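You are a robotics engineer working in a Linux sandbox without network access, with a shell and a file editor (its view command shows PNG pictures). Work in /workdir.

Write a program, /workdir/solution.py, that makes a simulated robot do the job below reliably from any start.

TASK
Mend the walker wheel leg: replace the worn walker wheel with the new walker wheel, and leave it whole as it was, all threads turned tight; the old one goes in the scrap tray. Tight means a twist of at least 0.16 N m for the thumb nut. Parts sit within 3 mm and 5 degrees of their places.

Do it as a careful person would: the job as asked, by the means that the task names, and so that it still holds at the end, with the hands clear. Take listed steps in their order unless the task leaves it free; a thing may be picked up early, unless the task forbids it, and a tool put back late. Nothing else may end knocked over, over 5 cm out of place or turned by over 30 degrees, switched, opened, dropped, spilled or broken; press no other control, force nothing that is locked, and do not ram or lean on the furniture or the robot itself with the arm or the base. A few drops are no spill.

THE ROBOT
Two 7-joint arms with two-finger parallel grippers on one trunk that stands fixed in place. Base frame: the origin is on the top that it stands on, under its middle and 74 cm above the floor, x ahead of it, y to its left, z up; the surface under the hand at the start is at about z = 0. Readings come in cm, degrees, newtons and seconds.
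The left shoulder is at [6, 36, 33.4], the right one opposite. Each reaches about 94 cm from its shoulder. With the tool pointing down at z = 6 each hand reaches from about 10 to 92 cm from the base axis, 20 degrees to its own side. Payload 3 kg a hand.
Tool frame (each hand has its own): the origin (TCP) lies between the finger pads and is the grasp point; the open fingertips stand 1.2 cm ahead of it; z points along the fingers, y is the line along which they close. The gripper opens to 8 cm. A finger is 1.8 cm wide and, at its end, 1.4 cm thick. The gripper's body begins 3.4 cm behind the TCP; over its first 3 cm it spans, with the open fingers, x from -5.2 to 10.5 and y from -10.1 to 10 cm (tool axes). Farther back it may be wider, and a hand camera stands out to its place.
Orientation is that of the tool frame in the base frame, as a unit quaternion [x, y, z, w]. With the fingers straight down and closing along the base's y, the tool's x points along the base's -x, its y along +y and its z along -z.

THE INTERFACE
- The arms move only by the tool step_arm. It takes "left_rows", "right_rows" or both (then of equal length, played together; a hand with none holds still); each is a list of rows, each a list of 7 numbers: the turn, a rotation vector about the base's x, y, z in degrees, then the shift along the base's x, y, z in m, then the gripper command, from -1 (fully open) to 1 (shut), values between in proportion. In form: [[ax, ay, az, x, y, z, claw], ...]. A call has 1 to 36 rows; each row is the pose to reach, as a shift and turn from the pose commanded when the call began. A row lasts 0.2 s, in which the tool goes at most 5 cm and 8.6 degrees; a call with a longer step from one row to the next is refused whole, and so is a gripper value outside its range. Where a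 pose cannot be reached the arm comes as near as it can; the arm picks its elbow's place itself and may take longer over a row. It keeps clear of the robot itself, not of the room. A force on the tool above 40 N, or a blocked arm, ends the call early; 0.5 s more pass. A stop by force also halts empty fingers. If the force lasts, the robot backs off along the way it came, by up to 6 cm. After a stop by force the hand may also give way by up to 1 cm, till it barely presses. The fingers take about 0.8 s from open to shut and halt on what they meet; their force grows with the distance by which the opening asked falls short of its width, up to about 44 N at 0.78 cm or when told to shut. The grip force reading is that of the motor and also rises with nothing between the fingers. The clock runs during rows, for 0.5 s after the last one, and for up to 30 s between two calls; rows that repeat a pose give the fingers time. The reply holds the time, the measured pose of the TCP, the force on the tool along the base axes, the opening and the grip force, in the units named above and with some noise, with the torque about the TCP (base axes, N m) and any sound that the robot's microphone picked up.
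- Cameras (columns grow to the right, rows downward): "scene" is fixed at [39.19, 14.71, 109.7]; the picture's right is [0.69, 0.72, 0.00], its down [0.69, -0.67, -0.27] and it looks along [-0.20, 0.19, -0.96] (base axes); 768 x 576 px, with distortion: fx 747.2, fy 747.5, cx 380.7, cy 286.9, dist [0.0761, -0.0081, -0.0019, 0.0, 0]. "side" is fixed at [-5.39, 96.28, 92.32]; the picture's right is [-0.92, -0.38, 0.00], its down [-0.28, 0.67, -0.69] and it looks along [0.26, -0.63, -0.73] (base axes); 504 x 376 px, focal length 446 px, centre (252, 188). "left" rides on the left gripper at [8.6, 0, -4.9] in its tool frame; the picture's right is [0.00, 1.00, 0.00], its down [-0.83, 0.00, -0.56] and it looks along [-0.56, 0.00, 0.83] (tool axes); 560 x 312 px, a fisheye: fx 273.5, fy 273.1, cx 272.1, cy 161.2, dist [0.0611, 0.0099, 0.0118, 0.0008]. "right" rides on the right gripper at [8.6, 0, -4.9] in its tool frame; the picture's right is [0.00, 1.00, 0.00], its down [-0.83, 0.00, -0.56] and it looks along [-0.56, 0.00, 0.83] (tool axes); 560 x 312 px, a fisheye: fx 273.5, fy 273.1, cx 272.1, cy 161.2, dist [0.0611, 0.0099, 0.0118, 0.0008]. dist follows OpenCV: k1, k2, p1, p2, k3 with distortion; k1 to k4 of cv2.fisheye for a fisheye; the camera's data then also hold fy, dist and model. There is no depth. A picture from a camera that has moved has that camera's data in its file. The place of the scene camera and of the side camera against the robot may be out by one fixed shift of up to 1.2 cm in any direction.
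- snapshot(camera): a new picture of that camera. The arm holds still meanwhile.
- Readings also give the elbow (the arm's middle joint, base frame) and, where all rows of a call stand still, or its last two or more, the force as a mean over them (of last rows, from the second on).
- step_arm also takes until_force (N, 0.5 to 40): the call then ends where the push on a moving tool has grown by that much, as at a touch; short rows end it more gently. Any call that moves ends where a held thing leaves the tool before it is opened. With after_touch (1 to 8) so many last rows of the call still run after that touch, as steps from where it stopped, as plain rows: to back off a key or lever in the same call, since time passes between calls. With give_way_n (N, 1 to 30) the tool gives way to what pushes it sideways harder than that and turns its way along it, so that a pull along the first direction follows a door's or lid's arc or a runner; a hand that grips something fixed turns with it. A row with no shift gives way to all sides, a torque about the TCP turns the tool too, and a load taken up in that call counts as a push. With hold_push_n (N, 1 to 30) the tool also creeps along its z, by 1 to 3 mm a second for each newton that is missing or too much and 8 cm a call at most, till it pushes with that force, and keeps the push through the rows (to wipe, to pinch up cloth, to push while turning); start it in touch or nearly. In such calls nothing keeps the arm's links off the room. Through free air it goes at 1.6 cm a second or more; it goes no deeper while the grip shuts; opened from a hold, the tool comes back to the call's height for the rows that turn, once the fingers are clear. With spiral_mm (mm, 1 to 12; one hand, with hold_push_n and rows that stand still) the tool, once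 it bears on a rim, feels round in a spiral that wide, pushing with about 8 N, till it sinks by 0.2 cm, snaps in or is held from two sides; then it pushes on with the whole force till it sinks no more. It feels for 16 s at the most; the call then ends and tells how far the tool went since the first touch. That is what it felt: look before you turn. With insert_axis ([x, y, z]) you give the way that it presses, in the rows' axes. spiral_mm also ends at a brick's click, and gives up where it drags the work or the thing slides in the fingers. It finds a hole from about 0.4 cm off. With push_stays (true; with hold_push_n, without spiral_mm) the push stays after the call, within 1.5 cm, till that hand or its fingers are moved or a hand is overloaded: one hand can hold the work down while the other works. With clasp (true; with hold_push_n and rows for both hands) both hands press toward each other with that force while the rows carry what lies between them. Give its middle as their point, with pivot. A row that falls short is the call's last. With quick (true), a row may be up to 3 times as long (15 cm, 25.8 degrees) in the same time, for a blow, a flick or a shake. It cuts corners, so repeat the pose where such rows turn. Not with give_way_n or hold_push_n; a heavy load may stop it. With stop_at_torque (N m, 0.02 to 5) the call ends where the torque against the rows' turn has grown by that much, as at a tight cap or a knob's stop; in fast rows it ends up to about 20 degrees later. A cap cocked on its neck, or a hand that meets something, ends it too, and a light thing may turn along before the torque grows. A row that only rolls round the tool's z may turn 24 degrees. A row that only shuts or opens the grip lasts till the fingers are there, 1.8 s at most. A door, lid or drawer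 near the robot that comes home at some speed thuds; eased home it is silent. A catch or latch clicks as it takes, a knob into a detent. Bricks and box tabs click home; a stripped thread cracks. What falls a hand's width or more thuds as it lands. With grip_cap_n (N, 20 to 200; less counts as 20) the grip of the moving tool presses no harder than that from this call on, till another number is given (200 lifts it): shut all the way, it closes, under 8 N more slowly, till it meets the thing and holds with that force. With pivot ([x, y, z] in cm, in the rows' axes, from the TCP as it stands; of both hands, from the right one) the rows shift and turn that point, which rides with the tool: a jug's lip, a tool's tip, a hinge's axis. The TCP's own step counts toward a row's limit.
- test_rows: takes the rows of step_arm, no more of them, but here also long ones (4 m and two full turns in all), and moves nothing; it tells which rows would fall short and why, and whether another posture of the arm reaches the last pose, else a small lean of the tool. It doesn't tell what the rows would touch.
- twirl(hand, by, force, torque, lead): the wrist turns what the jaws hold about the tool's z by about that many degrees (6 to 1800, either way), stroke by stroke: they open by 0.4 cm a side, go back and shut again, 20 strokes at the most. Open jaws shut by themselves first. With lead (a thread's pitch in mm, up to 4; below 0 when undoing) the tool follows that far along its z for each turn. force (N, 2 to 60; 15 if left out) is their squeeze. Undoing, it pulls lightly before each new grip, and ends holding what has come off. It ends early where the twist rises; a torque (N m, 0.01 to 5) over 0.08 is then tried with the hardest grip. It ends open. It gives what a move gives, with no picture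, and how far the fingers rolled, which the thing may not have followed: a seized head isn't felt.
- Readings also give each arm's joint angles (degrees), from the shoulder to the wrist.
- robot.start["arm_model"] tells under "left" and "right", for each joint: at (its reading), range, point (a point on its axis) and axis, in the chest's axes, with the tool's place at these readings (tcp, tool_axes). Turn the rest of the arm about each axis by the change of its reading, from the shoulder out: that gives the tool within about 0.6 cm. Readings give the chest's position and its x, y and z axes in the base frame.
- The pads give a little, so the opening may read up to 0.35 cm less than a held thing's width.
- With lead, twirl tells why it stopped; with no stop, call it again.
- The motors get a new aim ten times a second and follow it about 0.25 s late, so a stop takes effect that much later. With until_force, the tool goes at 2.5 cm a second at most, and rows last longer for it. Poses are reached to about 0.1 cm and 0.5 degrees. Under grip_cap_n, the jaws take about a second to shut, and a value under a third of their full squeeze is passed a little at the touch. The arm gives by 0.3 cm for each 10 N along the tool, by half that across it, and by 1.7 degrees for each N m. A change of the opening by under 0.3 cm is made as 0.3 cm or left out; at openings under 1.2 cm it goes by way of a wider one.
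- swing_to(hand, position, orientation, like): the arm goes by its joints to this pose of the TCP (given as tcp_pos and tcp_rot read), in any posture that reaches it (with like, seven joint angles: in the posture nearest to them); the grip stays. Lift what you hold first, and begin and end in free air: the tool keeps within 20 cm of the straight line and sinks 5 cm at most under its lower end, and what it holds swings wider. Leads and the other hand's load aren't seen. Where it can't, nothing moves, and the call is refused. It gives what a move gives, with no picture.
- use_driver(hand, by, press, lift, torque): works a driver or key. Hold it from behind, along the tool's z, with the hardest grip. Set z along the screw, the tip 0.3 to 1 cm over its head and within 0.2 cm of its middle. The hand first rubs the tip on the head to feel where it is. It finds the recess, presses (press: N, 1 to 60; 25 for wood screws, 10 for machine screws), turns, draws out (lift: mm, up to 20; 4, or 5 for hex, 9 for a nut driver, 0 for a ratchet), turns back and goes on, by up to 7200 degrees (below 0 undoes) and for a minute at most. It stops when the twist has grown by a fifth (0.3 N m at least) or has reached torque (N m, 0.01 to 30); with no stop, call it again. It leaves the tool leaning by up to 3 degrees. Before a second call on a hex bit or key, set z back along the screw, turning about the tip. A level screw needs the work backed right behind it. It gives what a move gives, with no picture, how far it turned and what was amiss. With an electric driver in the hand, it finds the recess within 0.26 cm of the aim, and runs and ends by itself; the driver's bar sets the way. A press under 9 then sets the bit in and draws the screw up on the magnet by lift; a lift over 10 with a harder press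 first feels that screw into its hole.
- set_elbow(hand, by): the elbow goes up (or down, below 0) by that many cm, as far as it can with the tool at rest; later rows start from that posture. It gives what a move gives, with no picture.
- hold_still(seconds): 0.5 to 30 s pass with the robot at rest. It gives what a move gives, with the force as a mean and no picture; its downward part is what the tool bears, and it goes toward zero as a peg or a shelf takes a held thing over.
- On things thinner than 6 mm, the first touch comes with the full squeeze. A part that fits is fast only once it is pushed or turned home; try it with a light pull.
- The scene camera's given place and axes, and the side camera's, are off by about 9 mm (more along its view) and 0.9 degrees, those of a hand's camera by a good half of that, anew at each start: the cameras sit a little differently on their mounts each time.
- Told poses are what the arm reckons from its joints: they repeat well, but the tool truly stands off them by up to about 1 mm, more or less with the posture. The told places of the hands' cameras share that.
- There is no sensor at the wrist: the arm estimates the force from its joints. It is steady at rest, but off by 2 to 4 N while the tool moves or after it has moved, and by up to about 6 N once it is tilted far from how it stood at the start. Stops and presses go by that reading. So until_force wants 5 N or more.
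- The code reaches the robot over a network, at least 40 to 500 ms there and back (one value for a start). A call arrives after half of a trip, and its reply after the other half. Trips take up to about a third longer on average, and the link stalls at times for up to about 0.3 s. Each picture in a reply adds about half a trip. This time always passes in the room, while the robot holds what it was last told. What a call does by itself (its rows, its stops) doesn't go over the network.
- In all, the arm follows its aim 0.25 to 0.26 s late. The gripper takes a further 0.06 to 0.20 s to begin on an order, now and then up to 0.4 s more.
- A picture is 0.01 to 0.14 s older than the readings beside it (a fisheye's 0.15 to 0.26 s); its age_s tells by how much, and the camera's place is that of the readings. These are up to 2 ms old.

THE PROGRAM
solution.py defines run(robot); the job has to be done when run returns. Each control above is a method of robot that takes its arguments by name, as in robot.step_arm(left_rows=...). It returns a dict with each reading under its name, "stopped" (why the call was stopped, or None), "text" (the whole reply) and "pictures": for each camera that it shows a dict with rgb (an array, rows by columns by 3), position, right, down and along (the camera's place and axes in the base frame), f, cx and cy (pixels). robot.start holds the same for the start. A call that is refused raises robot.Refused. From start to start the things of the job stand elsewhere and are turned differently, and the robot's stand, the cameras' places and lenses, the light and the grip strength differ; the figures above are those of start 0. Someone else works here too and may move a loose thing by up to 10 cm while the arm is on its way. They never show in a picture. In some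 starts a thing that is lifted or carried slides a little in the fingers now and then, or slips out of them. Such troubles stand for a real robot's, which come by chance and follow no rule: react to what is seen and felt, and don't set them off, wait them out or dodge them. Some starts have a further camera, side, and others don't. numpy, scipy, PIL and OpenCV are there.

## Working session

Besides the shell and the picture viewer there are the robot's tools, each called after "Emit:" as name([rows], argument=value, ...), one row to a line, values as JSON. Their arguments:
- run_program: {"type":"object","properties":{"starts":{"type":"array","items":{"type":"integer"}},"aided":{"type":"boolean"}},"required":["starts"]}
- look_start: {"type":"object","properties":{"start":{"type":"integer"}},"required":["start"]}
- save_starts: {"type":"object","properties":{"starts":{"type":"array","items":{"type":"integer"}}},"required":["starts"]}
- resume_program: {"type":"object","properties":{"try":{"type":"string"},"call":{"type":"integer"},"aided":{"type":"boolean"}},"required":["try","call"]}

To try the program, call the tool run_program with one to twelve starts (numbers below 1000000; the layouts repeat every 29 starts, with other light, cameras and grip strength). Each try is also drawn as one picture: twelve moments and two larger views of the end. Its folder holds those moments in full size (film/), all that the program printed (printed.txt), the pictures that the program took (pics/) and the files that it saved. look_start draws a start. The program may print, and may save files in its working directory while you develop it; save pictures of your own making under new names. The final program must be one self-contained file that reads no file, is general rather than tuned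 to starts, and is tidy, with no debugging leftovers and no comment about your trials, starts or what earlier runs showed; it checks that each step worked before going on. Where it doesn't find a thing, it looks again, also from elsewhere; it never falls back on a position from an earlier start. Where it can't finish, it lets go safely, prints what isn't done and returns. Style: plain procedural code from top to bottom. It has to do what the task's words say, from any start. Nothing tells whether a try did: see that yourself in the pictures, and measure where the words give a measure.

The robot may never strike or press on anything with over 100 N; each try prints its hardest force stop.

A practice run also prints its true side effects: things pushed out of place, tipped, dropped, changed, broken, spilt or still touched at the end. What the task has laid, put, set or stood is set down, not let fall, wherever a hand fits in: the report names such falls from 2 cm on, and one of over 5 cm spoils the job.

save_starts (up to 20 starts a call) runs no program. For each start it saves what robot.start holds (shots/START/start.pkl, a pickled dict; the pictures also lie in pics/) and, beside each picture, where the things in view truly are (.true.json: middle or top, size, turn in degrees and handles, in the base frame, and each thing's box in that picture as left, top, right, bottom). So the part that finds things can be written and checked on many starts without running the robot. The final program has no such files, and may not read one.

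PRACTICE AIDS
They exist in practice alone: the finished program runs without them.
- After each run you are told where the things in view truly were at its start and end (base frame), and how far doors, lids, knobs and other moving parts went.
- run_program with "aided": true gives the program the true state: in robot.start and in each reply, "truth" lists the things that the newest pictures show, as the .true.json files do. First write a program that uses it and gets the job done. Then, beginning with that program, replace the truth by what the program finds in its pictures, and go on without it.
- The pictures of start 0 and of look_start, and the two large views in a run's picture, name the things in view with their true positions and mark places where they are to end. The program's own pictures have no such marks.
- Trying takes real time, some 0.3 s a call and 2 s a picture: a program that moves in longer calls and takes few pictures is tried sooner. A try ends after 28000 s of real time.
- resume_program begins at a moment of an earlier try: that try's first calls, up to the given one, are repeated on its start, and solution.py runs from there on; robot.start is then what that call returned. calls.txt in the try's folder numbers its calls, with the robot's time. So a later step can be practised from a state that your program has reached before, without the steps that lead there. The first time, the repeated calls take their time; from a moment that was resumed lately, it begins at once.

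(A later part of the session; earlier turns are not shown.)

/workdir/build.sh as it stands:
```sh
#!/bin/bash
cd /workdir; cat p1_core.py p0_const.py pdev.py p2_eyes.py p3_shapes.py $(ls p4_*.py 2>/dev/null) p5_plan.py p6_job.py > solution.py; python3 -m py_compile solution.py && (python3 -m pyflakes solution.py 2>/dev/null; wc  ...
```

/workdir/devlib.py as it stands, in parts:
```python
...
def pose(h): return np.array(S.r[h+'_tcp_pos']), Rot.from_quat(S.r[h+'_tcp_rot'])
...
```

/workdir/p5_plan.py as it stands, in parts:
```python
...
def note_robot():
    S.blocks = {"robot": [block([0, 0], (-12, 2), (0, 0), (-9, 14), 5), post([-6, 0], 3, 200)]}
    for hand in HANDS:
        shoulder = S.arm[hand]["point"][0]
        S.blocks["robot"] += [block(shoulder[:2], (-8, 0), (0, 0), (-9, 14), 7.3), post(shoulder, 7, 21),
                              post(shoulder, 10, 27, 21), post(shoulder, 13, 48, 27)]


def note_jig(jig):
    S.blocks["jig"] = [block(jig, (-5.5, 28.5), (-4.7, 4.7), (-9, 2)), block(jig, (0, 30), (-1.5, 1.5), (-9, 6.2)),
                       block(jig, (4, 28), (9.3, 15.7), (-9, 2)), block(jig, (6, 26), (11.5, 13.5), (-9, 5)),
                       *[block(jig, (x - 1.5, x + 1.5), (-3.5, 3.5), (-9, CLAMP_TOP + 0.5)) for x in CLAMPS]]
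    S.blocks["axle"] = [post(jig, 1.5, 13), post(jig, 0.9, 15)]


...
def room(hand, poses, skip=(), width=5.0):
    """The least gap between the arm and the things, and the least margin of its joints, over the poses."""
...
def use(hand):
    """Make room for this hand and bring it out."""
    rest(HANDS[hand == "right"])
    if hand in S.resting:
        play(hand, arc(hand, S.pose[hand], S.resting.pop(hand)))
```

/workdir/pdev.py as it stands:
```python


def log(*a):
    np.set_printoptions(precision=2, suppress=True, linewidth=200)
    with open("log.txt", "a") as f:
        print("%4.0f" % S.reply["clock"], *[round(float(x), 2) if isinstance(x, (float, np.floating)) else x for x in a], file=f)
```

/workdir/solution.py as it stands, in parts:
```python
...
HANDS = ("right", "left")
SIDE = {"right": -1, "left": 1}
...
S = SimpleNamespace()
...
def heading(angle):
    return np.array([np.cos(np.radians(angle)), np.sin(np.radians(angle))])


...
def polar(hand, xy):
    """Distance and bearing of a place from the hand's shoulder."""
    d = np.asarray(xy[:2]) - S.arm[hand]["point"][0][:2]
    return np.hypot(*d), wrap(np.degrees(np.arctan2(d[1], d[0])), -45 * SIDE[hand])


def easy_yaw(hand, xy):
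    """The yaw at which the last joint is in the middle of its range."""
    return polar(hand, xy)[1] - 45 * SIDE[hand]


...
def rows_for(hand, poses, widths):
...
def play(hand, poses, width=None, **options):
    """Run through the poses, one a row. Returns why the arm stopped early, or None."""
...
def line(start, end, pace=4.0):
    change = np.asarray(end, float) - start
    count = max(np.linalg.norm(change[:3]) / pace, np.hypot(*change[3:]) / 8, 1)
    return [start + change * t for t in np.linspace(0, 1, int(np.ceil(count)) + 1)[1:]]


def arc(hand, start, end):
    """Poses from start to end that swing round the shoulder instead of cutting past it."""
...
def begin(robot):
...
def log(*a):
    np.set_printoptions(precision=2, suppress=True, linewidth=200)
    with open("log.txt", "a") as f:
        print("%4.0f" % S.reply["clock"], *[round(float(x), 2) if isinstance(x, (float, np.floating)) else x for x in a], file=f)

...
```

Emit:
run_program(starts=[30,33,35,58])

```text
start 30: the program ran to its end; ended at 323 s after 178 calls; force stops 0; side effects: ww wheel is still touched; picture: runs/016_start30/film.png
truly, at the start (base frame, cm): new walker wheel middle [23.4, -24.7, 1.7], turned 158.0 degrees; spacer bush middle [36.0, 4.0, 10.5], turned -90.0 degrees; axle washer middle [36.0, 4.0, 11.3], turned -90.0 degrees; thumb nut middle [36.0, 4.0, 12.2], turned -90.0 degrees; axle cap middle [36.0, 4.0, 14.1], turned -90.0 degrees; worn walker wheel middle [36.0, 4.0, 8.1], turned -90.0 degrees; scrap top [21.2, -3.2, 0.4], turned -83.0 degrees; wheel leaflet middle [58.1, 14.7, 13.3], turned -84.0 degrees; tablet stand middle [78.1, 41.7, 54.5], turned 85.0 degrees; tablet computer middle [79.8, 41.6, 57.1], turned 85.0 degrees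; peg board middle [23.5, 20.0, 0.9], turned -90.0 degrees; knurled knob middle [41.0, -41.0, 1.0], turned -90.0 degrees
truly, at the end (base frame, cm): new walker wheel middle [23.3, -24.7, 10.7], turned 158.0 degrees; spacer bush middle [42.1, -6.0, 0.7], turned -34.0 degrees; axle washer middle [56.0, -20.0, 0.1], turned -75.0 degrees; thumb nut middle [48.0, -15.9, 0.7], turned -51.0 degrees; axle cap middle [40.0, -12.0, 0.9], turned -58.0 degrees; worn walker wheel middle [21.2, -3.2, 2.1], turned -128.0 degrees; scrap top [21.2, -3.2, 0.4], turned -83.0 degrees; alarm lens middle [25.0, -44.5, 1.2], turned -90.0 degrees; window lid middle [33.0, -42.5, 1.2], turned -90.0 degrees; scrap tray middle [21.2, -3.2, 1.8], turned -83.0 degrees; knurled knob middle [41.0, -41.0, 1.0], turned -90.0 degrees; battery hatch middle [25.5, -53.5, 1.1], turned -90.0 degrees; cup wheel middle [41.5, -55.5, 1.5], turned -50.0 degrees; dispenser battery middle [24.0, -63.0, 0.7], turned -90.0 degrees; dispenser battery middle [29.0, -63.0, 0.7], turned -90.0 degrees
not done: the left arm finds no clear way

start 33: the program ran to its end; ended at 299 s after 158 calls; force stops 0; side effects: ww wheel is still touched; picture: runs/016_start33/film.png
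truly, at the start (base frame, cm): new walker wheel middle [16.3, -5.3, 1.7], turned -31.0 degrees; spacer bush middle [36.0, 14.0, 10.5], turned -90.0 degrees; axle washer middle [36.0, 14.0, 11.3], turned -90.0 degrees; thumb nut middle [36.0, 14.0, 12.2], turned -90.0 degrees; axle cap middle [36.0, 14.0, 14.1], turned -90.0 degrees; worn walker wheel middle [36.0, 14.0, 8.1], turned -90.0 degrees; scrap top [37.8, -2.9, 0.4], turned 102.0 degrees; wheel leaflet middle [59.6, 24.7, 13.3], turned -90.0 degrees; scrap tray middle [37.8, -2.9, 1.8], turned 102.0 degrees
truly, at the end (base frame, cm): new walker wheel middle [16.3, -5.4, 10.8], turned -31.0 degrees; spacer bush middle [12.1, 13.9, 0.7], turned 163.0 degrees; axle washer middle [24.1, 12.0, 0.1], turned -150.0 degrees; thumb nut middle [22.0, 5.9, 0.7], turned -68.0 degrees; axle cap middle [18.1, 12.0, 0.9], turned -163.0 degrees; worn walker wheel middle [37.7, -3.0, 2.1], turned -113.0 degrees; scrap top [37.8, -2.9, 0.4], turned 102.0 degrees; scrap tray middle [37.8, -2.9, 1.8], turned 102.0 degrees; alarm lens middle [25.0, -34.5, 1.2], turned -90.0 degrees; window lid middle [33.0, -32.5, 1.2], turned -90.0 degrees; knurled knob middle [41.0, -31.0, 1.0], turned -90.0 degrees; peg board middle [23.5, 30.0, 0.9], turned -90.0 degrees; battery hatch middle [25.5, -43.5, 1.1], turned -90.0 degrees
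not done: the right arm finds no clear way

start 35: the program ran to its end; ended at 214 s after 130 calls; force stops 1, the hardest at 46 N; side effects: ww washer is still touched; picture: runs/016_start35/film.png
truly, at the start (base frame, cm): new walker wheel middle [8.2, -18.1, 1.7], turned -55.0 degrees; spacer bush middle [36.0, -6.0, 10.5], turned -90.0 degrees; axle washer middle [36.0, -6.0, 11.3], turned -90.0 degrees; thumb nut middle [36.0, -6.0, 12.2], turned -90.0 degrees; axle cap middle [36.0, -6.0, 14.1], turned -90.0 degrees; worn walker wheel middle [36.0, -6.0, 8.1], turned -90.0 degrees; scrap top [52.4, -27.3, 0.4], turned -94.0 degrees; wheel leaflet middle [55.4, 4.5, 13.3], turned -89.0 degrees; scrap tray middle [52.4, -27.3, 1.8], turned -94.0 degrees
truly, at the end (base frame, cm): new walker wheel middle [8.2, -18.1, 1.7], turned -55.0 degrees; spacer bush middle [35.9, -6.0, 10.5], turned -90.0 degrees; axle washer middle [36.0, -5.9, 15.7], turned -86.0 degrees; thumb nut middle [11.9, 8.0, 0.7], turned -80.0 degrees; axle cap middle [33.9, -20.0, 0.9], turned -95.0 degrees; worn walker wheel middle [36.0, -6.0, 8.1], turned -90.0 degrees; scrap top [52.4, -27.3, 0.4], turned -94.0 degrees; wheel leaflet middle [55.4, 4.5, 13.3], turned -89.0 degrees; peg board middle [23.5, 10.0, 0.9], turned -90.0 degrees; scrap tray middle [52.4, -27.3, 1.8], turned -94.0 degrees
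not done: the right arm finds no clear way

start 58: the program ran to its end; ended at 263 s after 153 calls; force stops 0; side effects: none; picture: runs/016_start58/film.png
truly, at the start (base frame, cm): new walker wheel middle [4.1, 16.4, 1.7], turned 166.0 degrees; spacer bush middle [31.0, 39.0, 10.5], turned -90.0 degrees; axle washer middle [31.0, 39.0, 11.3], turned -90.0 degrees; thumb nut middle [31.0, 39.0, 12.2], turned -90.0 degrees; axle cap middle [31.0, 39.0, 14.1], turned -90.0 degrees; worn walker wheel middle [31.0, 39.0, 8.1], turned -90.0 degrees; scrap top [25.8, 19.0, 0.4], turned -177.0 degrees; wheel leaflet middle [53.4, 54.6, 13.3], turned -99.0 degrees; knurled knob middle [36.0, -6.0, 1.0], turned -90.0 degrees
truly, at the end (base frame, cm): new walker wheel middle [4.1, 16.4, 1.7], turned 166.0 degrees; spacer bush middle [39.0, 25.1, 0.7], turned -26.0 degrees; axle washer middle [51.0, 19.1, 0.1], turned -16.0 degrees; thumb nut middle [43.1, 11.1, 0.7], turned -134.0 degrees; axle cap middle [43.0, 21.0, 0.9], turned -14.0 degrees; worn walker wheel middle [25.8, 19.1, 2.1], turned -91.0 degrees; scrap top [25.8, 19.0, 0.4], turned -177.0 degrees; scrap tray middle [25.8, 19.0, 1.8], turned -177.0 degrees; alarm lens middle [20.0, -9.5, 1.2], turned -90.0 degrees; window lid middle [28.0, -7.5, 1.2], turned -90.0 degrees; battery hatch middle [20.5, -18.5, 1.1], turned -90.0 degrees; knurled knob middle [36.0, -6.0, 1.0], turned -90.0 degrees; peg board middle [18.5, 55.0, 0.9], turned -90.0 degrees
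not done: the right arm finds no clear way
```

```bash
cd /workdir; for s in 30 33 35 58; do echo == $s; grep -v -E "grip thumb|survey|pull" runs/016_start$s/log.txt | cut -c1-260 | tail -n 16; done
```

```text
== 30
 224 grip spacer 1.87 [35.98  4.06 11.33]
 243 parked spacer [42.01 -5.94  1.53] 154.82
 249 tray 0.98 [21.16 -3.17  7.5 ]
 249 search tray [21.16 -3.17  0.  ] [21.16 -3.17  7.5 ]
 252 wheel worn wheel 0.92 [35.96  4.07  8.65]
 252 fit worn wheel [35.94  4.04  8.68 -0.24  0.27] [35.96  4.07 10.15 98.23 34.  ]
 259 grip worn wheel 2.92 [35.93  4.04 10.13]
 264 held wheel 0.57 [-0.1   0.02  0.02  0.93 -0.82]
 272 laid [21.16 -3.14  0.39] [21.16 -3.17  0.4 ]
 275 wheel worn wheel 0.92 [21.16 -3.17  2.65]
 275 in tray [21.16 -3.17  0.4 ] 0.36 [21.16 -3.17  6.5 ]
 303 mount left [  0.1   -0.1   -0.11  -0.02   0.15  -0.2   23.35 -24.67] 0.17 [0.94 0.94 0.97 0.97 0.96]
 312 wheel new wheel 0.96 [ 23.35 -24.67   2.25]
 312 fit new wheel [ 23.32 -24.68   2.25  -0.01  -0.29] [ 23.35 -24.67   3.75 -29.05  34.  ]
 321 grip new wheel 2.92 [ 23.29 -24.75   3.78]
 323 TROUBLE the left arm finds no clear way
== 33
 221 parked washer [24.08 12.    1.24] 44.41
 232 grip spacer 1.84 [36.02 13.93 11.31]
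 252 parked spacer [12.09 13.96  1.5 ] -2.06
 257 tray 0.98 [37.87 -3.11 12.25]
 257 search tray [37.87 -3.11  0.  ] [37.87 -3.11 12.25]
 261 wheel worn wheel 0.94 [36.07 13.93  8.65]
 261 fit worn wheel [36.12 13.9   8.69  0.24 -0.22] [36.07 13.93 10.15 83.93 34.  ]
 269 grip worn wheel 2.92 [36.11 13.93 10.17]
 276 held wheel 0.57 [ 0.07 -0.03 -0.03  0.22 -0.32]
 284 laid [37.83 -3.03  0.39] [37.87 -3.11  0.4 ]
 287 wheel worn wheel 0.94 [37.87 -3.11  2.65]
 287 in tray [37.87 -3.11  0.4 ] 0.36 [37.87 -3.11 12.25]
 290 wheel new wheel 0.93 [16.27 -5.47  2.25]
 290 fit new wheel [16.36 -5.41  2.28 -0.36  0.19] [16.27 -5.47  3.75 36.4  34.  ]
 296 grip new wheel 2.76 [16.34 -5.39  3.73]
 298 TROUBLE the right arm finds no clear way
== 35
  26 wheel new wheel 0.24 [38.14  9.61  2.25]
  26 tray 0.75 [ 52.54 -27.19  -3.75]
  36 grip axle cap 1.7 [36.   -5.98 14.6 ]
  37 STOP None ["right joints allow a turn about the tool's z of: [160.0, -160.0]", 'heard: pop'] [35.93 -5.95 16.56] 1.7
  51 parked axle cap [ 33.95 -20.01   1.44] 84.81
 151 STOP stopped in row 6 (right hand): the held thing left the tool; the commanded pose is now the measured one ["right joints allow a turn about the tool's z of: [300.0, -20.0]"] [35.92 -5.97 16.55] 0.0
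 151 SLIP thumb nut [35.92 -5.97 16.55]
 156 on axle thumb nut 0.78 (array([35.95, -5.84, 11.13,  0.  ,  0.  ]), np.float64(0.3274336283185841))
 187 parked thumb nut [11.92  7.99  1.44] 237.23
 199 grip washer 2.69 [35.95 -5.98 12.34]
 201 STOP stopped in row 7 (right hand): the held thing left the tool; the commanded pose is now the measured one ["right joints allow a turn about the tool's z of: [210.0, -160.0]"] [36.02 -5.98 14.9 ] 0.75
 201 SLIP washer [36.02 -5.98 14.9 ]
 202 STOP stopped in row 2 (right hand): the force on the tool passed its limit at 46 N (the readings are from after the stop); the commanded pose is now the measured one ["right joints allow a turn about the tool's z of: [210.0, -160.0]", 'stops so far: 1, th
 203 on axle washer 0.64 (array([35.93, -6.22, 11.47,  0.  ,  0.  ]), np.float64(0.6991150442477876))
 211 grip washer 2.69 [35.93 -6.   12.24]
 214 TROUBLE the right arm finds no clear way
== 58
 231 wheel worn wheel 0.94 [31.   38.99  8.65]
 231 fit worn wheel [31.05 38.99  8.64  0.02 -0.2 ] [ 31.    38.99  10.15 -33.43  34.  ]
 238 grip worn wheel 2.88 [31.03 39.04 10.13]
 244 held wheel 0.57 [ 0.05  0.01  0.02 -0.32 -0.59]
 251 laid [25.82 19.03  0.4 ] [25.8  18.99  0.4 ]
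 254 wheel worn wheel 0.94 [25.8  18.99  2.65]
 254 in tray [25.8  18.99  0.4 ] 0.3 [25.8  18.99  2.75]
 257 wheel new wheel 0.96 [ 4.2  16.39  2.25]
 257 fit new wheel [ 4.19 16.39  2.26 -0.12 -0.11] [  4.    16.39   3.75 -12.81  34.  ]
 258 STOP out of reach ["right hand out of reach, approached as far as the arm can: row 2 (row 2: the arm would meet the robot's body; short by 0.7 cm and 0.0 degrees)", "right joints allow a turn about the tool's z of: [60.0, -340.0]"] [ 4.03 16.4  10.84] 4.9
 259 STOP out of reach ["right hand out of reach, approached as far as the arm can: row 1 (row 1: the arm would meet the robot's body; short by 1.2 cm and 0.0 degrees)", "right joints allow a turn about the tool's z of: [60.0, -340.0]"] [ 4.02 16.4  10.85] 4.9
 260 STOP out of reach ["right hand out of reach, approached as far as the arm can: row 1 (row 1: the arm would meet the robot's body; short by 1.2 cm and 0.0 degrees)", "right joints allow a turn about the tool's z of: [60.0, -340.0]"] [ 4.02 16.4  10.84] 4.9
 260 STOP out of reach ["right hand out of reach, approached as far as the arm can: row 1 (row 1: the arm would meet the robot's body; short by 1.2 cm and 0.0 degrees)", "right joints allow a turn about the tool's z of: [60.0, -340.0]"] [ 4.02 16.4  10.84] 4.9
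 261 STOP out of reach ["right hand out of reach, approached as far as the arm can: row 1 (row 1: the arm would meet the robot's body; short by 0.3 cm and 0.0 degrees)", "right joints allow a turn about the tool's z of: [60.0, -340.0]"] [ 4.02 16.4  10.84] 4.9
 262 TEST right hand would fall short: row 4, 5 (row 4: the arm would meet the robot's body; short by 2.7 cm and 0.0 degrees; no clear posture reaches the last pose from here; it does with the tool turned by [3.0, 15.0, 0.0] degrees about the base axes) [  4.1
 262 TROUBLE the right arm finds no clear way
```

```bash
cd /workdir; sed -i 's/block(jig, (0, 30), (-1.5, 1.5), (-9, 6.2))/block(jig, (0, 30), (-1.5, 1.5), (-9, 5.5))/' p5_plan.py; ./build.sh; cat >> solution.py <<'E'

def run(robot):
    begin(robot); note_robot()
    import sys; sys.path.insert(0,'/workdir')
    T={t['name']:np.array(t.get('centre',t.get('top'))) for t in robot.start['truth']}
    nw=T['new walker wheel']; ax=T['worn walker wheel']
    note_jig([*ax[:2],90])
    for hand in HANDS:
        use(hand)
        r,b=polar(hand,nw)
        if r<30: continue
        sh=S.arm[hand]['point'][0][:2]
        p=np.r_[sh+42*heading(b+(25*SIDE[hand])),34,easy_yaw(hand,nw),0]
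        play(hand,arc(hand,S.pose[hand],p))
        ys=easy_yaw(hand,nw)+np.arange(-150,151,15)
        log(hand,nw,' '.join('%4d'%y for y in ys))
        for tilt in(0,17,34,48):
            o=[];m=[]
            for y in ys:
                lo=np.r_[nw[:2],3.75,y,tilt]; hi=lo+[0,0,12,0,0]
                g,mg=room(hand,[hi,lo]); m.append('%4.1f'%g if mg>0 or g<=0 else '  ik')
                if g<-2 or (g>0 and mg<0): o.append('   .'); continue
                path=arc(hand,S.pose[hand],hi+[0,0,10,0,0])[2::3]+line(hi+[0,0,10,0,0],lo)
                t=robot.test_rows(**{hand+'_rows':rows_for(hand,path,[5]*36)})['text']
                import re
                last=('fall short' in t) and str(len(path)) in re.findall(r'\d+',t.split('(')[0])
                o.append('  OK' if 'fall short' not in t else ('   x' if last else '  ok'))
            log('%2d'%tilt,' '*20,' '.join(o)); log('  ',' '*20,' '.join(m))
E
```

```text
1297 solution.py
```

Emit:
run_program(starts=[0,3,21,22,23,24], aided=true)

```text
start 0: the program ran to its end; ended at 37 s after 54 calls; force stops 0; side effects: none; picture: runs/017_start0/film.png
truly, at the start (base frame, cm): new walker wheel middle [4.1, 16.4, 1.7], turned 166.0 degrees; spacer bush middle [31.0, 39.0, 10.5], turned -90.0 degrees; axle washer middle [31.0, 39.0, 11.3], turned -90.0 degrees; thumb nut middle [31.0, 39.0, 12.2], turned -90.0 degrees; axle cap middle [31.0, 39.0, 14.1], turned -90.0 degrees; worn walker wheel middle [31.0, 39.0, 8.1], turned -90.0 degrees; scrap top [25.8, 19.0, 0.4], turned -177.0 degrees; wheel leaflet middle [53.4, 54.6, 13.3], turned -99.0 degrees; knurled knob middle [36.0, -6.0, 1.0], turned -90.0 degrees
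truly, at the end (base frame, cm): new walker wheel middle [4.1, 16.4, 1.7], turned 166.0 degrees; thumb nut middle [31.0, 39.0, 12.2], turned -90.0 degrees; axle cap middle [31.0, 39.0, 14.1], turned -90.0 degrees; worn walker wheel middle [31.0, 39.0, 8.1], turned -90.0 degrees; scrap top [25.8, 19.0, 0.4], turned -177.0 degrees; wheel leaflet middle [53.4, 54.6, 13.3], turned -99.0 degrees; dispenser cover middle [40.3, -72.4, 2.9], turned -160.0 degrees; washer rest middle [40.0, -58.0, 0.6], turned -90.0 degrees; peg board middle [18.5, 55.0, 0.9], turned -90.0 degrees

start 3: the program ran to its end; ended at 22 s after 49 calls; force stops 0; side effects: none; picture: runs/017_start3/film.png
truly, at the start (base frame, cm): new walker wheel middle [3.6, 17.5, 1.7], turned 146.0 degrees; spacer bush middle [31.0, 19.0, 10.5], turned -90.0 degrees; axle washer middle [31.0, 19.0, 11.3], turned -90.0 degrees; thumb nut middle [31.0, 19.0, 12.2], turned -90.0 degrees; axle cap middle [31.0, 19.0, 14.1], turned -90.0 degrees; worn walker wheel middle [31.0, 19.0, 8.1], turned -90.0 degrees; scrap top [35.1, -1.8, 0.4], turned -107.0 degrees; wheel leaflet middle [53.5, 33.1, 13.3], turned -93.0 degrees; tablet stand middle [73.1, 56.7, 54.5], turned 85.0 degrees; scrap tray middle [35.1, -1.8, 1.8], turned -107.0 degrees; peg board middle [18.5, 35.0, 0.9], turned -90.0 degrees
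truly, at the end (base frame, cm): new walker wheel middle [3.6, 17.5, 1.7], turned 146.0 degrees; spacer bush middle [31.0, 19.0, 10.5], turned -90.0 degrees; axle washer middle [31.0, 19.0, 11.3], turned -90.0 degrees; thumb nut middle [31.0, 19.0, 12.2], turned -90.0 degrees; axle cap middle [31.0, 19.0, 14.1], turned -90.0 degrees; worn walker wheel middle [31.0, 19.0, 8.1], turned -90.0 degrees; scrap top [35.1, -1.8, 0.4], turned -107.0 degrees; wheel leaflet middle [53.5, 33.1, 13.3], turned -93.0 degrees; tablet stand middle [73.1, 56.7, 54.5], turned 85.0 degrees; dispenser leaflet middle [56.9, -61.0, 13.3], turned -90.0 degrees; washer rest middle [40.0, -78.0, 0.6], turned -90.0 degrees

start 21: the program ran to its end; ended at 49 s after 144 calls; force stops 0; side effects: none; picture: runs/017_start21/film.png
truly, at the start (base frame, cm): new walker wheel middle [17.2, 2.3, 1.7], turned -35.0 degrees; spacer bush middle [31.0, 9.0, 10.5], turned -90.0 degrees; axle washer middle [31.0, 9.0, 11.3], turned -90.0 degrees; thumb nut middle [31.0, 9.0, 12.2], turned -90.0 degrees; axle cap middle [31.0, 9.0, 14.1], turned -90.0 degrees; worn walker wheel middle [31.0, 9.0, 8.1], turned -90.0 degrees; scrap top [36.4, -17.6, 0.4], turned -98.0 degrees; wheel leaflet middle [50.6, 27.7, 13.3], turned -92.0 degrees; scrap tray middle [36.4, -17.6, 1.8], turned -98.0 degrees
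truly, at the end (base frame, cm): new walker wheel middle [17.2, 2.3, 1.7], turned -35.0 degrees; spacer bush middle [31.0, 9.0, 10.5], turned -90.0 degrees; axle washer middle [31.0, 9.0, 11.3], turned -90.0 degrees; thumb nut middle [31.0, 9.0, 12.2], turned -90.0 degrees; axle cap middle [31.0, 9.0, 14.1], turned -90.0 degrees; worn walker wheel middle [31.0, 9.0, 8.1], turned -90.0 degrees; scrap top [36.4, -17.6, 0.4], turned -98.0 degrees; wheel leaflet middle [50.6, 27.7, 13.3], turned -92.0 degrees; scrap tray middle [36.4, -17.6, 1.8], turned -98.0 degrees; peg board middle [18.5, 25.0, 0.9], turned -90.0 degrees; dispenser battery middle [24.0, -58.0, 0.7], turned -90.0 degrees; dispenser leaflet middle [56.9, -71.0, 13.3], turned -90.0 degrees; dispenser battery middle [19.0, -58.0, 0.7], turned -90.0 degrees; cup wheel middle [36.5, -50.5, 1.5], turned -50.0 degrees; battery hatch middle [20.5, -48.5, 1.1], turned -90.0 degrees

start 22: the program ran to its end; ended at 36 s after 143 calls; force stops 0; side effects: none; picture: runs/017_start22/film.png
truly, at the start (base frame, cm): new walker wheel middle [16.8, 7.4, 1.7], turned 91.0 degrees; spacer bush middle [31.0, 14.0, 10.5], turned -90.0 degrees; axle washer middle [31.0, 14.0, 11.3], turned -90.0 degrees; thumb nut middle [31.0, 14.0, 12.2], turned -90.0 degrees; axle cap middle [31.0, 14.0, 14.1], turned -90.0 degrees; worn walker wheel middle [31.0, 14.0, 8.1], turned -90.0 degrees; scrap top [38.3, -5.9, 0.4], turned -111.0 degrees; wheel leaflet middle [53.0, 34.7, 13.3], turned -95.0 degrees
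truly, at the end (base frame, cm): new walker wheel middle [16.8, 7.4, 1.7], turned 91.0 degrees; spacer bush middle [31.0, 14.0, 10.5], turned -90.0 degrees; axle washer middle [31.0, 14.0, 11.3], turned -90.0 degrees; thumb nut middle [31.0, 14.0, 12.2], turned -90.0 degrees; axle cap middle [31.0, 14.0, 14.1], turned -90.0 degrees; worn walker wheel middle [31.0, 14.0, 8.1], turned -90.0 degrees; scrap top [38.3, -5.9, 0.4], turned -111.0 degrees; scrap tray middle [38.3, -5.9, 1.8], turned -111.0 degrees; wheel leaflet middle [53.0, 34.7, 13.3], turned -95.0 degrees; dispenser leaflet middle [56.9, -66.0, 13.3], turned -90.0 degrees; dispenser battery middle [24.0, -53.0, 0.7], turned -90.0 degrees; peg board middle [18.5, 30.0, 0.9], turned -90.0 degrees; dispenser battery middle [19.0, -53.0, 0.7], turned -90.0 degrees

start 23: the program ran to its end; ended at 18 s after 23 calls; force stops 0; side effects: none; picture: runs/017_start23/film.png
truly, at the start (base frame, cm): new walker wheel middle [11.1, -21.2, 1.7], turned -156.0 degrees; spacer bush middle [36.0, -1.0, 10.5], turned -90.0 degrees; axle washer middle [36.0, -1.0, 11.3], turned -90.0 degrees; thumb nut middle [36.0, -1.0, 12.2], turned -90.0 degrees; axle cap middle [36.0, -1.0, 14.1], turned -90.0 degrees; worn walker wheel middle [36.0, -1.0, 8.1], turned -90.0 degrees; scrap top [32.7, -16.6, 0.4], turned -101.0 degrees; wheel leaflet middle [55.4, 13.4, 13.3], turned -89.0 degrees; knurled knob middle [41.0, -46.0, 1.0], turned -90.0 degrees; scrap tray middle [32.7, -16.6, 1.8], turned -101.0 degrees; window lid middle [33.0, -47.5, 1.2], turned -90.0 degrees
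truly, at the end (base frame, cm): new walker wheel middle [11.1, -21.2, 1.7], turned -156.0 degrees; spacer bush middle [36.0, -1.0, 10.5], turned -90.0 degrees; axle washer middle [36.0, -1.0, 11.3], turned -90.0 degrees; thumb nut middle [36.0, -1.0, 12.2], turned -90.0 degrees; axle cap middle [36.0, -1.0, 14.1], turned -90.0 degrees; worn walker wheel middle [36.0, -1.0, 8.1], turned -90.0 degrees; scrap top [32.7, -16.6, 0.4], turned -101.0 degrees; peg board middle [23.5, 15.0, 0.9], turned -90.0 degrees; scrap tray middle [32.7, -16.6, 1.8], turned -101.0 degrees; wheel leaflet middle [55.4, 13.4, 13.3], turned -89.0 degrees; battery hatch middle [25.5, -58.5, 1.1], turned -90.0 degrees; dispenser battery middle [29.0, -68.0, 0.7], turned -90.0 degrees; dispenser battery middle [24.0, -68.0, 0.7], turned -90.0 degrees; cup wheel middle [41.5, -60.5, 1.5], turned -50.0 degrees; alarm lens middle [25.0, -49.5, 1.2], turned -90.0 degrees; window lid middle [33.0, -47.5, 1.2], turned -90.0 degrees

start 24: the program ran to its end; ended at 21 s after 37 calls; force stops 0; side effects: none; picture: runs/017_start24/film.png
truly, at the start (base frame, cm): new walker wheel middle [5.9, -18.8, 1.7], turned 86.0 degrees; spacer bush middle [36.0, 4.0, 10.5], turned -90.0 degrees; axle washer middle [36.0, 4.0, 11.3], turned -90.0 degrees; thumb nut middle [36.0, 4.0, 12.2], turned -90.0 degrees; axle cap middle [36.0, 4.0, 14.1], turned -90.0 degrees; worn walker wheel middle [36.0, 4.0, 8.1], turned -90.0 degrees; scrap top [40.6, -22.2, 0.4], turned -105.0 degrees; wheel leaflet middle [57.7, 18.2, 13.3], turned -95.0 degrees; scrap tray middle [40.6, -22.2, 1.8], turned -105.0 degrees; knurled knob middle [41.0, -41.0, 1.0], turned -90.0 degrees; window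 lid middle [33.0, -42.5, 1.2], turned -90.0 degrees
truly, at the end (base frame, cm): new walker wheel middle [5.9, -18.8, 1.7], turned 86.0 degrees; spacer bush middle [36.0, 4.0, 10.5], turned -90.0 degrees; axle washer middle [36.0, 4.0, 11.3], turned -90.0 degrees; thumb nut middle [36.0, 4.0, 12.2], turned -90.0 degrees; axle cap middle [36.0, 4.0, 14.1], turned -90.0 degrees; worn walker wheel middle [36.0, 4.0, 8.1], turned -90.0 degrees; scrap top [40.6, -22.2, 0.4], turned -105.0 degrees; peg board middle [23.5, 20.0, 0.9], turned -90.0 degrees; dispenser battery middle [29.0, -63.0, 0.7], turned -90.0 degrees; dispenser battery middle [24.0, -63.0, 0.7], turned -90.0 degrees; scrap tray middle [40.6, -22.2, 1.8], turned -105.0 degrees; battery hatch middle [25.5, -53.5, 1.1], turned -90.0 degrees; cup wheel middle [41.5, -55.5, 1.5], turned -50.0 degrees
```

```bash
cd /workdir; for s in 0 3 21 22 23 24; do echo == $s; cat runs/017_start$s/log.txt | cut -c6-200 | sed 's/   */ /g'; done
```

```text
== 0
right [ 4.1 16.4 1.7] -12 2 17 32 47 62 77 92 107 122 137 152 167 182 197 212 227 242 257 272 287
 0 x x OK OK OK OK OK OK OK x x x x x x x ok x x x x
 -0.6 -0.6 -0.5 -0.1 0.7 0.7 0.7 0.7 0.7 0.7 -0.2 -0.5 -0.6 -0.6 -0.5 -0.1 0.7 -0.4 -0.9 -0.9 -0.3
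17 x x x . . . . . . . . x x x x x x x x x .
 -0.2 -0.9 -1.1 -2.3 -4.1 -5.5 -6.3 -6.3 -5.5 -4.1 -2.3 -1.1 -0.9 -0.2 0.3 1.6 1.5 1.3 1.1 1.1 ik
34 x x x . . . . . . . . x x x x x . . x x x
 0.8 -0.7 -1.9 -3.4 -6.5 -10.2 -12.9 -12.9 -10.1 -6.4 -3.4 -1.9 -0.6 0.8 -0.1 -0.3 -2.7 -3.7 -1.6 -1.5 -0.5
48 x x . . . . . . . . . . x x x x . . . . .
 1.5 -0.2 -2.2 -3.2 -7.1 -10.9 -11.6 -11.6 -10.8 -7.0 -3.2 -2.2 -0.2 0.8 -0.6 -1.4 -4.7 -7.2 -5.0 -4.7 -2.6
== 3
right [ 3.6 17.5 1.7] -12 2 17 32 47 62 77 92 107 122 137 152 167 182 197 212 227 242 257 272 287
 0 x x x x OK OK OK OK x x x x x x x x x x x x x
 -1.7 -1.6 -0.6 -0.4 -0.4 -0.4 -0.4 -0.4 -0.4 -0.4 -0.5 -1.0 -1.7 -1.6 -0.6 -0.4 -0.4 -1.5 -1.9 -1.9 -1.2
17 x . . . . . . . . . . . x x x x x x x x .
 -1.0 -2.0 -2.1 -3.6 -5.3 -6.7 -7.4 -7.3 -6.3 -4.8 -3.1 -2.2 -1.8 -0.6 0.0 1.3 1.0 0.2 0.1 0.1 ik
34 x x . . . . . . . . . . x x x x x . x x .
 -0.4 -1.9 -3.1 -4.7 -7.8 -11.5 -14.1 -13.5 -10.3 -6.7 -3.7 -2.8 -1.3 0.1 0.9 0.7 -1.7 -3.1 -1.2 -0.6 ik
48 x x . . . . . . . . . . x x x x . . . . .
 0.3 -1.5 -3.4 -4.3 -8.3 -11.6 -11.6 -11.6 -10.3 -6.9 -3.6 -2.9 -0.7 0.9 0.4 -0.4 -3.8 -7.7 -3.9 -3.8 -2.0
== 21
right [17.2 2.3 1.7] -31 -16 -1 13 28 43 58 73 88 103 118 133 148 163 178 193 208 223 238 253 268
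 0 OK OK OK OK OK OK OK OK OK OK OK OK OK OK OK OK OK OK OK OK OK
 2.3 0.7 -0.2 -0.2 0.3 1.7 2.9 1.3 0.2 0.0 0.8 2.3 4.2 4.6 4.3 3.4 3.3 3.6 2.9 1.3 0.2
17 OK OK OK OK OK OK OK OK OK OK OK OK OK OK OK OK OK OK OK OK OK
 3.2 2.2 1.8 1.8 2.0 2.8 4.2 2.9 1.2 0.0 -0.5 0.2 1.6 2.2 1.8 1.8 2.1 2.2 0.6 -0.4 -0.3
34 OK OK OK OK OK OK OK OK OK OK OK OK OK OK . . OK OK OK OK .
 1.9 2.6 2.4 1.1 0.7 1.5 3.1 2.2 2.1 0.5 -1.0 -1.5 -0.7 -1.3 -2.4 -2.5 -1.8 -0.2 -1.4 -1.3 ik
48 OK OK OK . . OK OK OK x . x . . . . . . OK . x .
 1.2 1.1 0.5 -2.3 -3.2 -1.2 1.5 0.9 0.0 -2.2 -1.6 -2.4 -2.2 -3.4 -5.7 -5.7 -4.3 -1.8 -2.5 -1.5 ik
left [17.2 2.3 1.7] -266 -251 -236 -221 -206 -191 -176 -161 -146 -131 -116 -101 -86 -71 -56 -41 -26 -11 3 18 33
 0 OK OK OK OK OK OK OK OK OK OK OK OK OK OK OK OK OK OK OK OK OK
 0.0 0.2 1.3 2.9 4.8 4.5 3.9 3.3 3.3 3.9 2.4 0.8 0.0 0.2 1.3 2.9 1.7 0.3 -0.2 -0.2 0.7
17 . OK OK OK OK OK OK OK OK OK OK OK OK OK OK OK OK OK OK OK OK
 ik -0.3 -0.4 0.5 2.2 2.1 1.8 1.8 2.2 1.6 0.2 -0.5 0.0 1.2 2.9 3.0 2.8 2.0 1.8 1.8 2.2
34 . . OK OK OK OK . . OK OK OK OK OK OK OK OK OK OK OK OK OK
 ik ik -1.3 -1.4 -0.2 -1.8 -2.5 -2.4 -1.4 -0.7 -1.5 -1.0 0.4 2.1 3.7 2.3 2.0 3.0 1.9 0.8 0.8
48 x . OK . OK . . . . . . OK OK OK OK OK OK OK OK . .
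 -0.9 -2.3 -1.4 -2.5 -1.8 -4.3 -5.7 -5.7 -3.5 -2.2 -2.4 -0.8 0.8 2.8 3.2 2.3 1.0 1.5 -0.3 -3.0 -3.0
== 22
right [16.8 7.4 1.7] -28 -13 1 16 31 46 61 76 91 106 121 136 151 166 181 196 211 226 241 256 271
 0 OK OK OK OK OK OK OK OK OK OK OK OK OK OK OK OK OK OK OK OK OK
 3.3 3.5 1.8 1.0 1.0 1.4 2.7 4.0 2.4 1.4 1.2 1.9 3.3 4.5 4.3 3.6 3.6 4.1 4.3 3.9 2.4
17 OK OK OK OK OK OK OK OK OK OK OK OK OK OK OK OK OK OK OK OK .
 4.0 4.4 3.4 3.0 3.0 3.1 3.9 4.2 3.4 2.4 1.2 0.7 1.2 2.6 3.2 2.8 2.8 3.0 3.4 1.7 ik
34 OK OK OK OK OK OK OK OK x . . OK OK OK OK OK OK OK . OK OK
 2.3 3.2 2.4 1.1 1.0 2.1 3.5 1.9 -0.9 -2.4 -2.0 0.0 -0.4 0.4 -0.3 -1.4 -1.6 -0.9 ik -0.2 -0.2
48 OK OK OK . . OK OK OK . . . . OK x . . . . OK x OK
 1.4 1.6 0.1 -2.8 -3.1 -0.4 1.9 -0.2 -4.5 -7.1 -6.4 -3.0 -1.2 -1.1 -2.4 -4.6 -5.0 -3.4 -0.8 -1.4 -0.5
left [16.8 7.4 1.7] -264 -249 -234 -219 -204 -189 -174 -159 -144 -129 -114 -99 -84 -69 -54 -39 -24 -9 5 20 35
 0 OK OK OK OK OK OK OK OK OK OK OK OK OK OK OK OK OK OK OK OK OK
 2.0 1.2 1.3 2.3 3.9 4.4 4.0 3.6 3.6 4.5 4.1 3.5 2.0 1.2 1.3 2.3 3.9 2.9 1.5 1.0 1.0
17 . . . . . . OK OK OK OK OK OK OK OK OK OK OK OK OK OK OK
 ik ik ik ik ik ik 3.1 2.8 2.8 3.2 2.8 1.3 0.7 1.1 2.3 3.4 4.4 4.0 3.2 3.0 3.0
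34 x . x x x OK OK OK OK OK OK OK OK OK OK OK OK OK OK OK OK
 -1.5 -2.5 -1.5 -0.1 -0.3 0.8 -0.8 -1.6 -1.5 -0.5 0.5 -0.4 0.1 1.5 3.1 2.4 2.4 3.5 1.9 0.9 1.2
48 . . . x x OK . . . . OK OK OK OK OK OK OK OK OK . .
 -5.6 -7.3 -5.6 -1.6 -1.4 -0.8 -3.2 -4.9 -4.7 -2.7 -1.0 -1.3 0.1 1.8 3.3 2.2 1.2 2.0 -0.8 -3.2 -2.5
== 23
left [ 11.1 -21.2 1.7] -279 -264 -249 -234 -219 -204 -189 -174 -159 -144 -129 -114 -99 -84 -69 -54 -39 -24 -9 5 20
 0 . . . . . . . . . . . . . . . . . . . . .
 -3.4 -3.4 -3.4 -3.4 -3.8 -4.7 -4.6 -3.6 -3.4 -3.4 -3.4 -3.4 -3.4 -3.4 -3.4 -3.4 -3.8 -4.7 -4.6 -3.6 -3.4
17 . . x x . . . . . . . . . . . . . . . . x
 -2.9 -2.6 -1.6 -0.6 -2.4 -3.8 -5.0 -5.1 -6.3 -8.0 -9.5 -10.4 -10.3 -9.3 -7.7 -6.0 -5.2 -4.8 -3.5 -2.0 -0.7
34 x x x x x . . . . . . . . . . . . . . x x
 -0.4 -0.4 -0.2 -0.2 -1.1 -2.4 -4.6 -5.0 -6.7 -9.8 -12.9 -15.8 -15.8 -12.1 -9.1 -6.1 -5.0 -4.1 -2.1 -0.7 -0.2
48 x ok x x x x . . . . . . . . . . . . x x ok
 -0.5 -0.6 -1.4 -0.9 -0.4 -1.3 -3.6 -3.6 -5.6 -8.8 -11.2 -11.6 -11.6 -10.4 -8.6 -4.8 -3.6 -3.4 -1.1 -0.4 -0.5
== 24
left [ 5.9 -18.8 1.7] -285 -270 -255 -240 -225 -210 -195 -180 -165 -150 -135 -120 -105 -90 -75 -60 -45 -30 -15 0 14
 0 . . . . x x . . . x x x x x x x x x . . .
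 -2.6 -2.6 -2.6 -2.2 -1.8 -1.8 -2.7 -3.2 -2.8 -1.8 -1.8 -1.8 -1.8 -1.8 -1.8 -1.8 -1.8 -1.8 -2.7 -3.2 -2.8
17 x x x x x x x . . . . . . . . . . . . . x
 -1.3 -1.3 -1.3 -0.8 0.4 -0.1 -1.5 -2.8 -3.6 -3.9 -5.5 -7.2 -8.4 -8.9 -8.5 -7.3 -5.6 -3.9 -3.6 -2.9 -1.6
34 x x x x x x x . . . . . . . . . . . . . x
 -0.2 -0.2 -0.2 -0.8 -0.0 0.4 -0.5 -2.1 -3.7 -4.7 -6.7 -9.8 -13.5 -15.8 -13.7 -10.0 -6.9 -4.7 -3.8 -2.1 -0.6
48 x . . . . x x x . . . . . . . . . . . x x
 -0.6 -2.2 -2.4 -5.4 -3.1 0.8 0.5 -1.1 -3.4 -3.6 -6.2 -8.8 -11.6 -11.6 -11.6 -9.0 -6.5 -3.6 -3.6 -1.2 0.4
```

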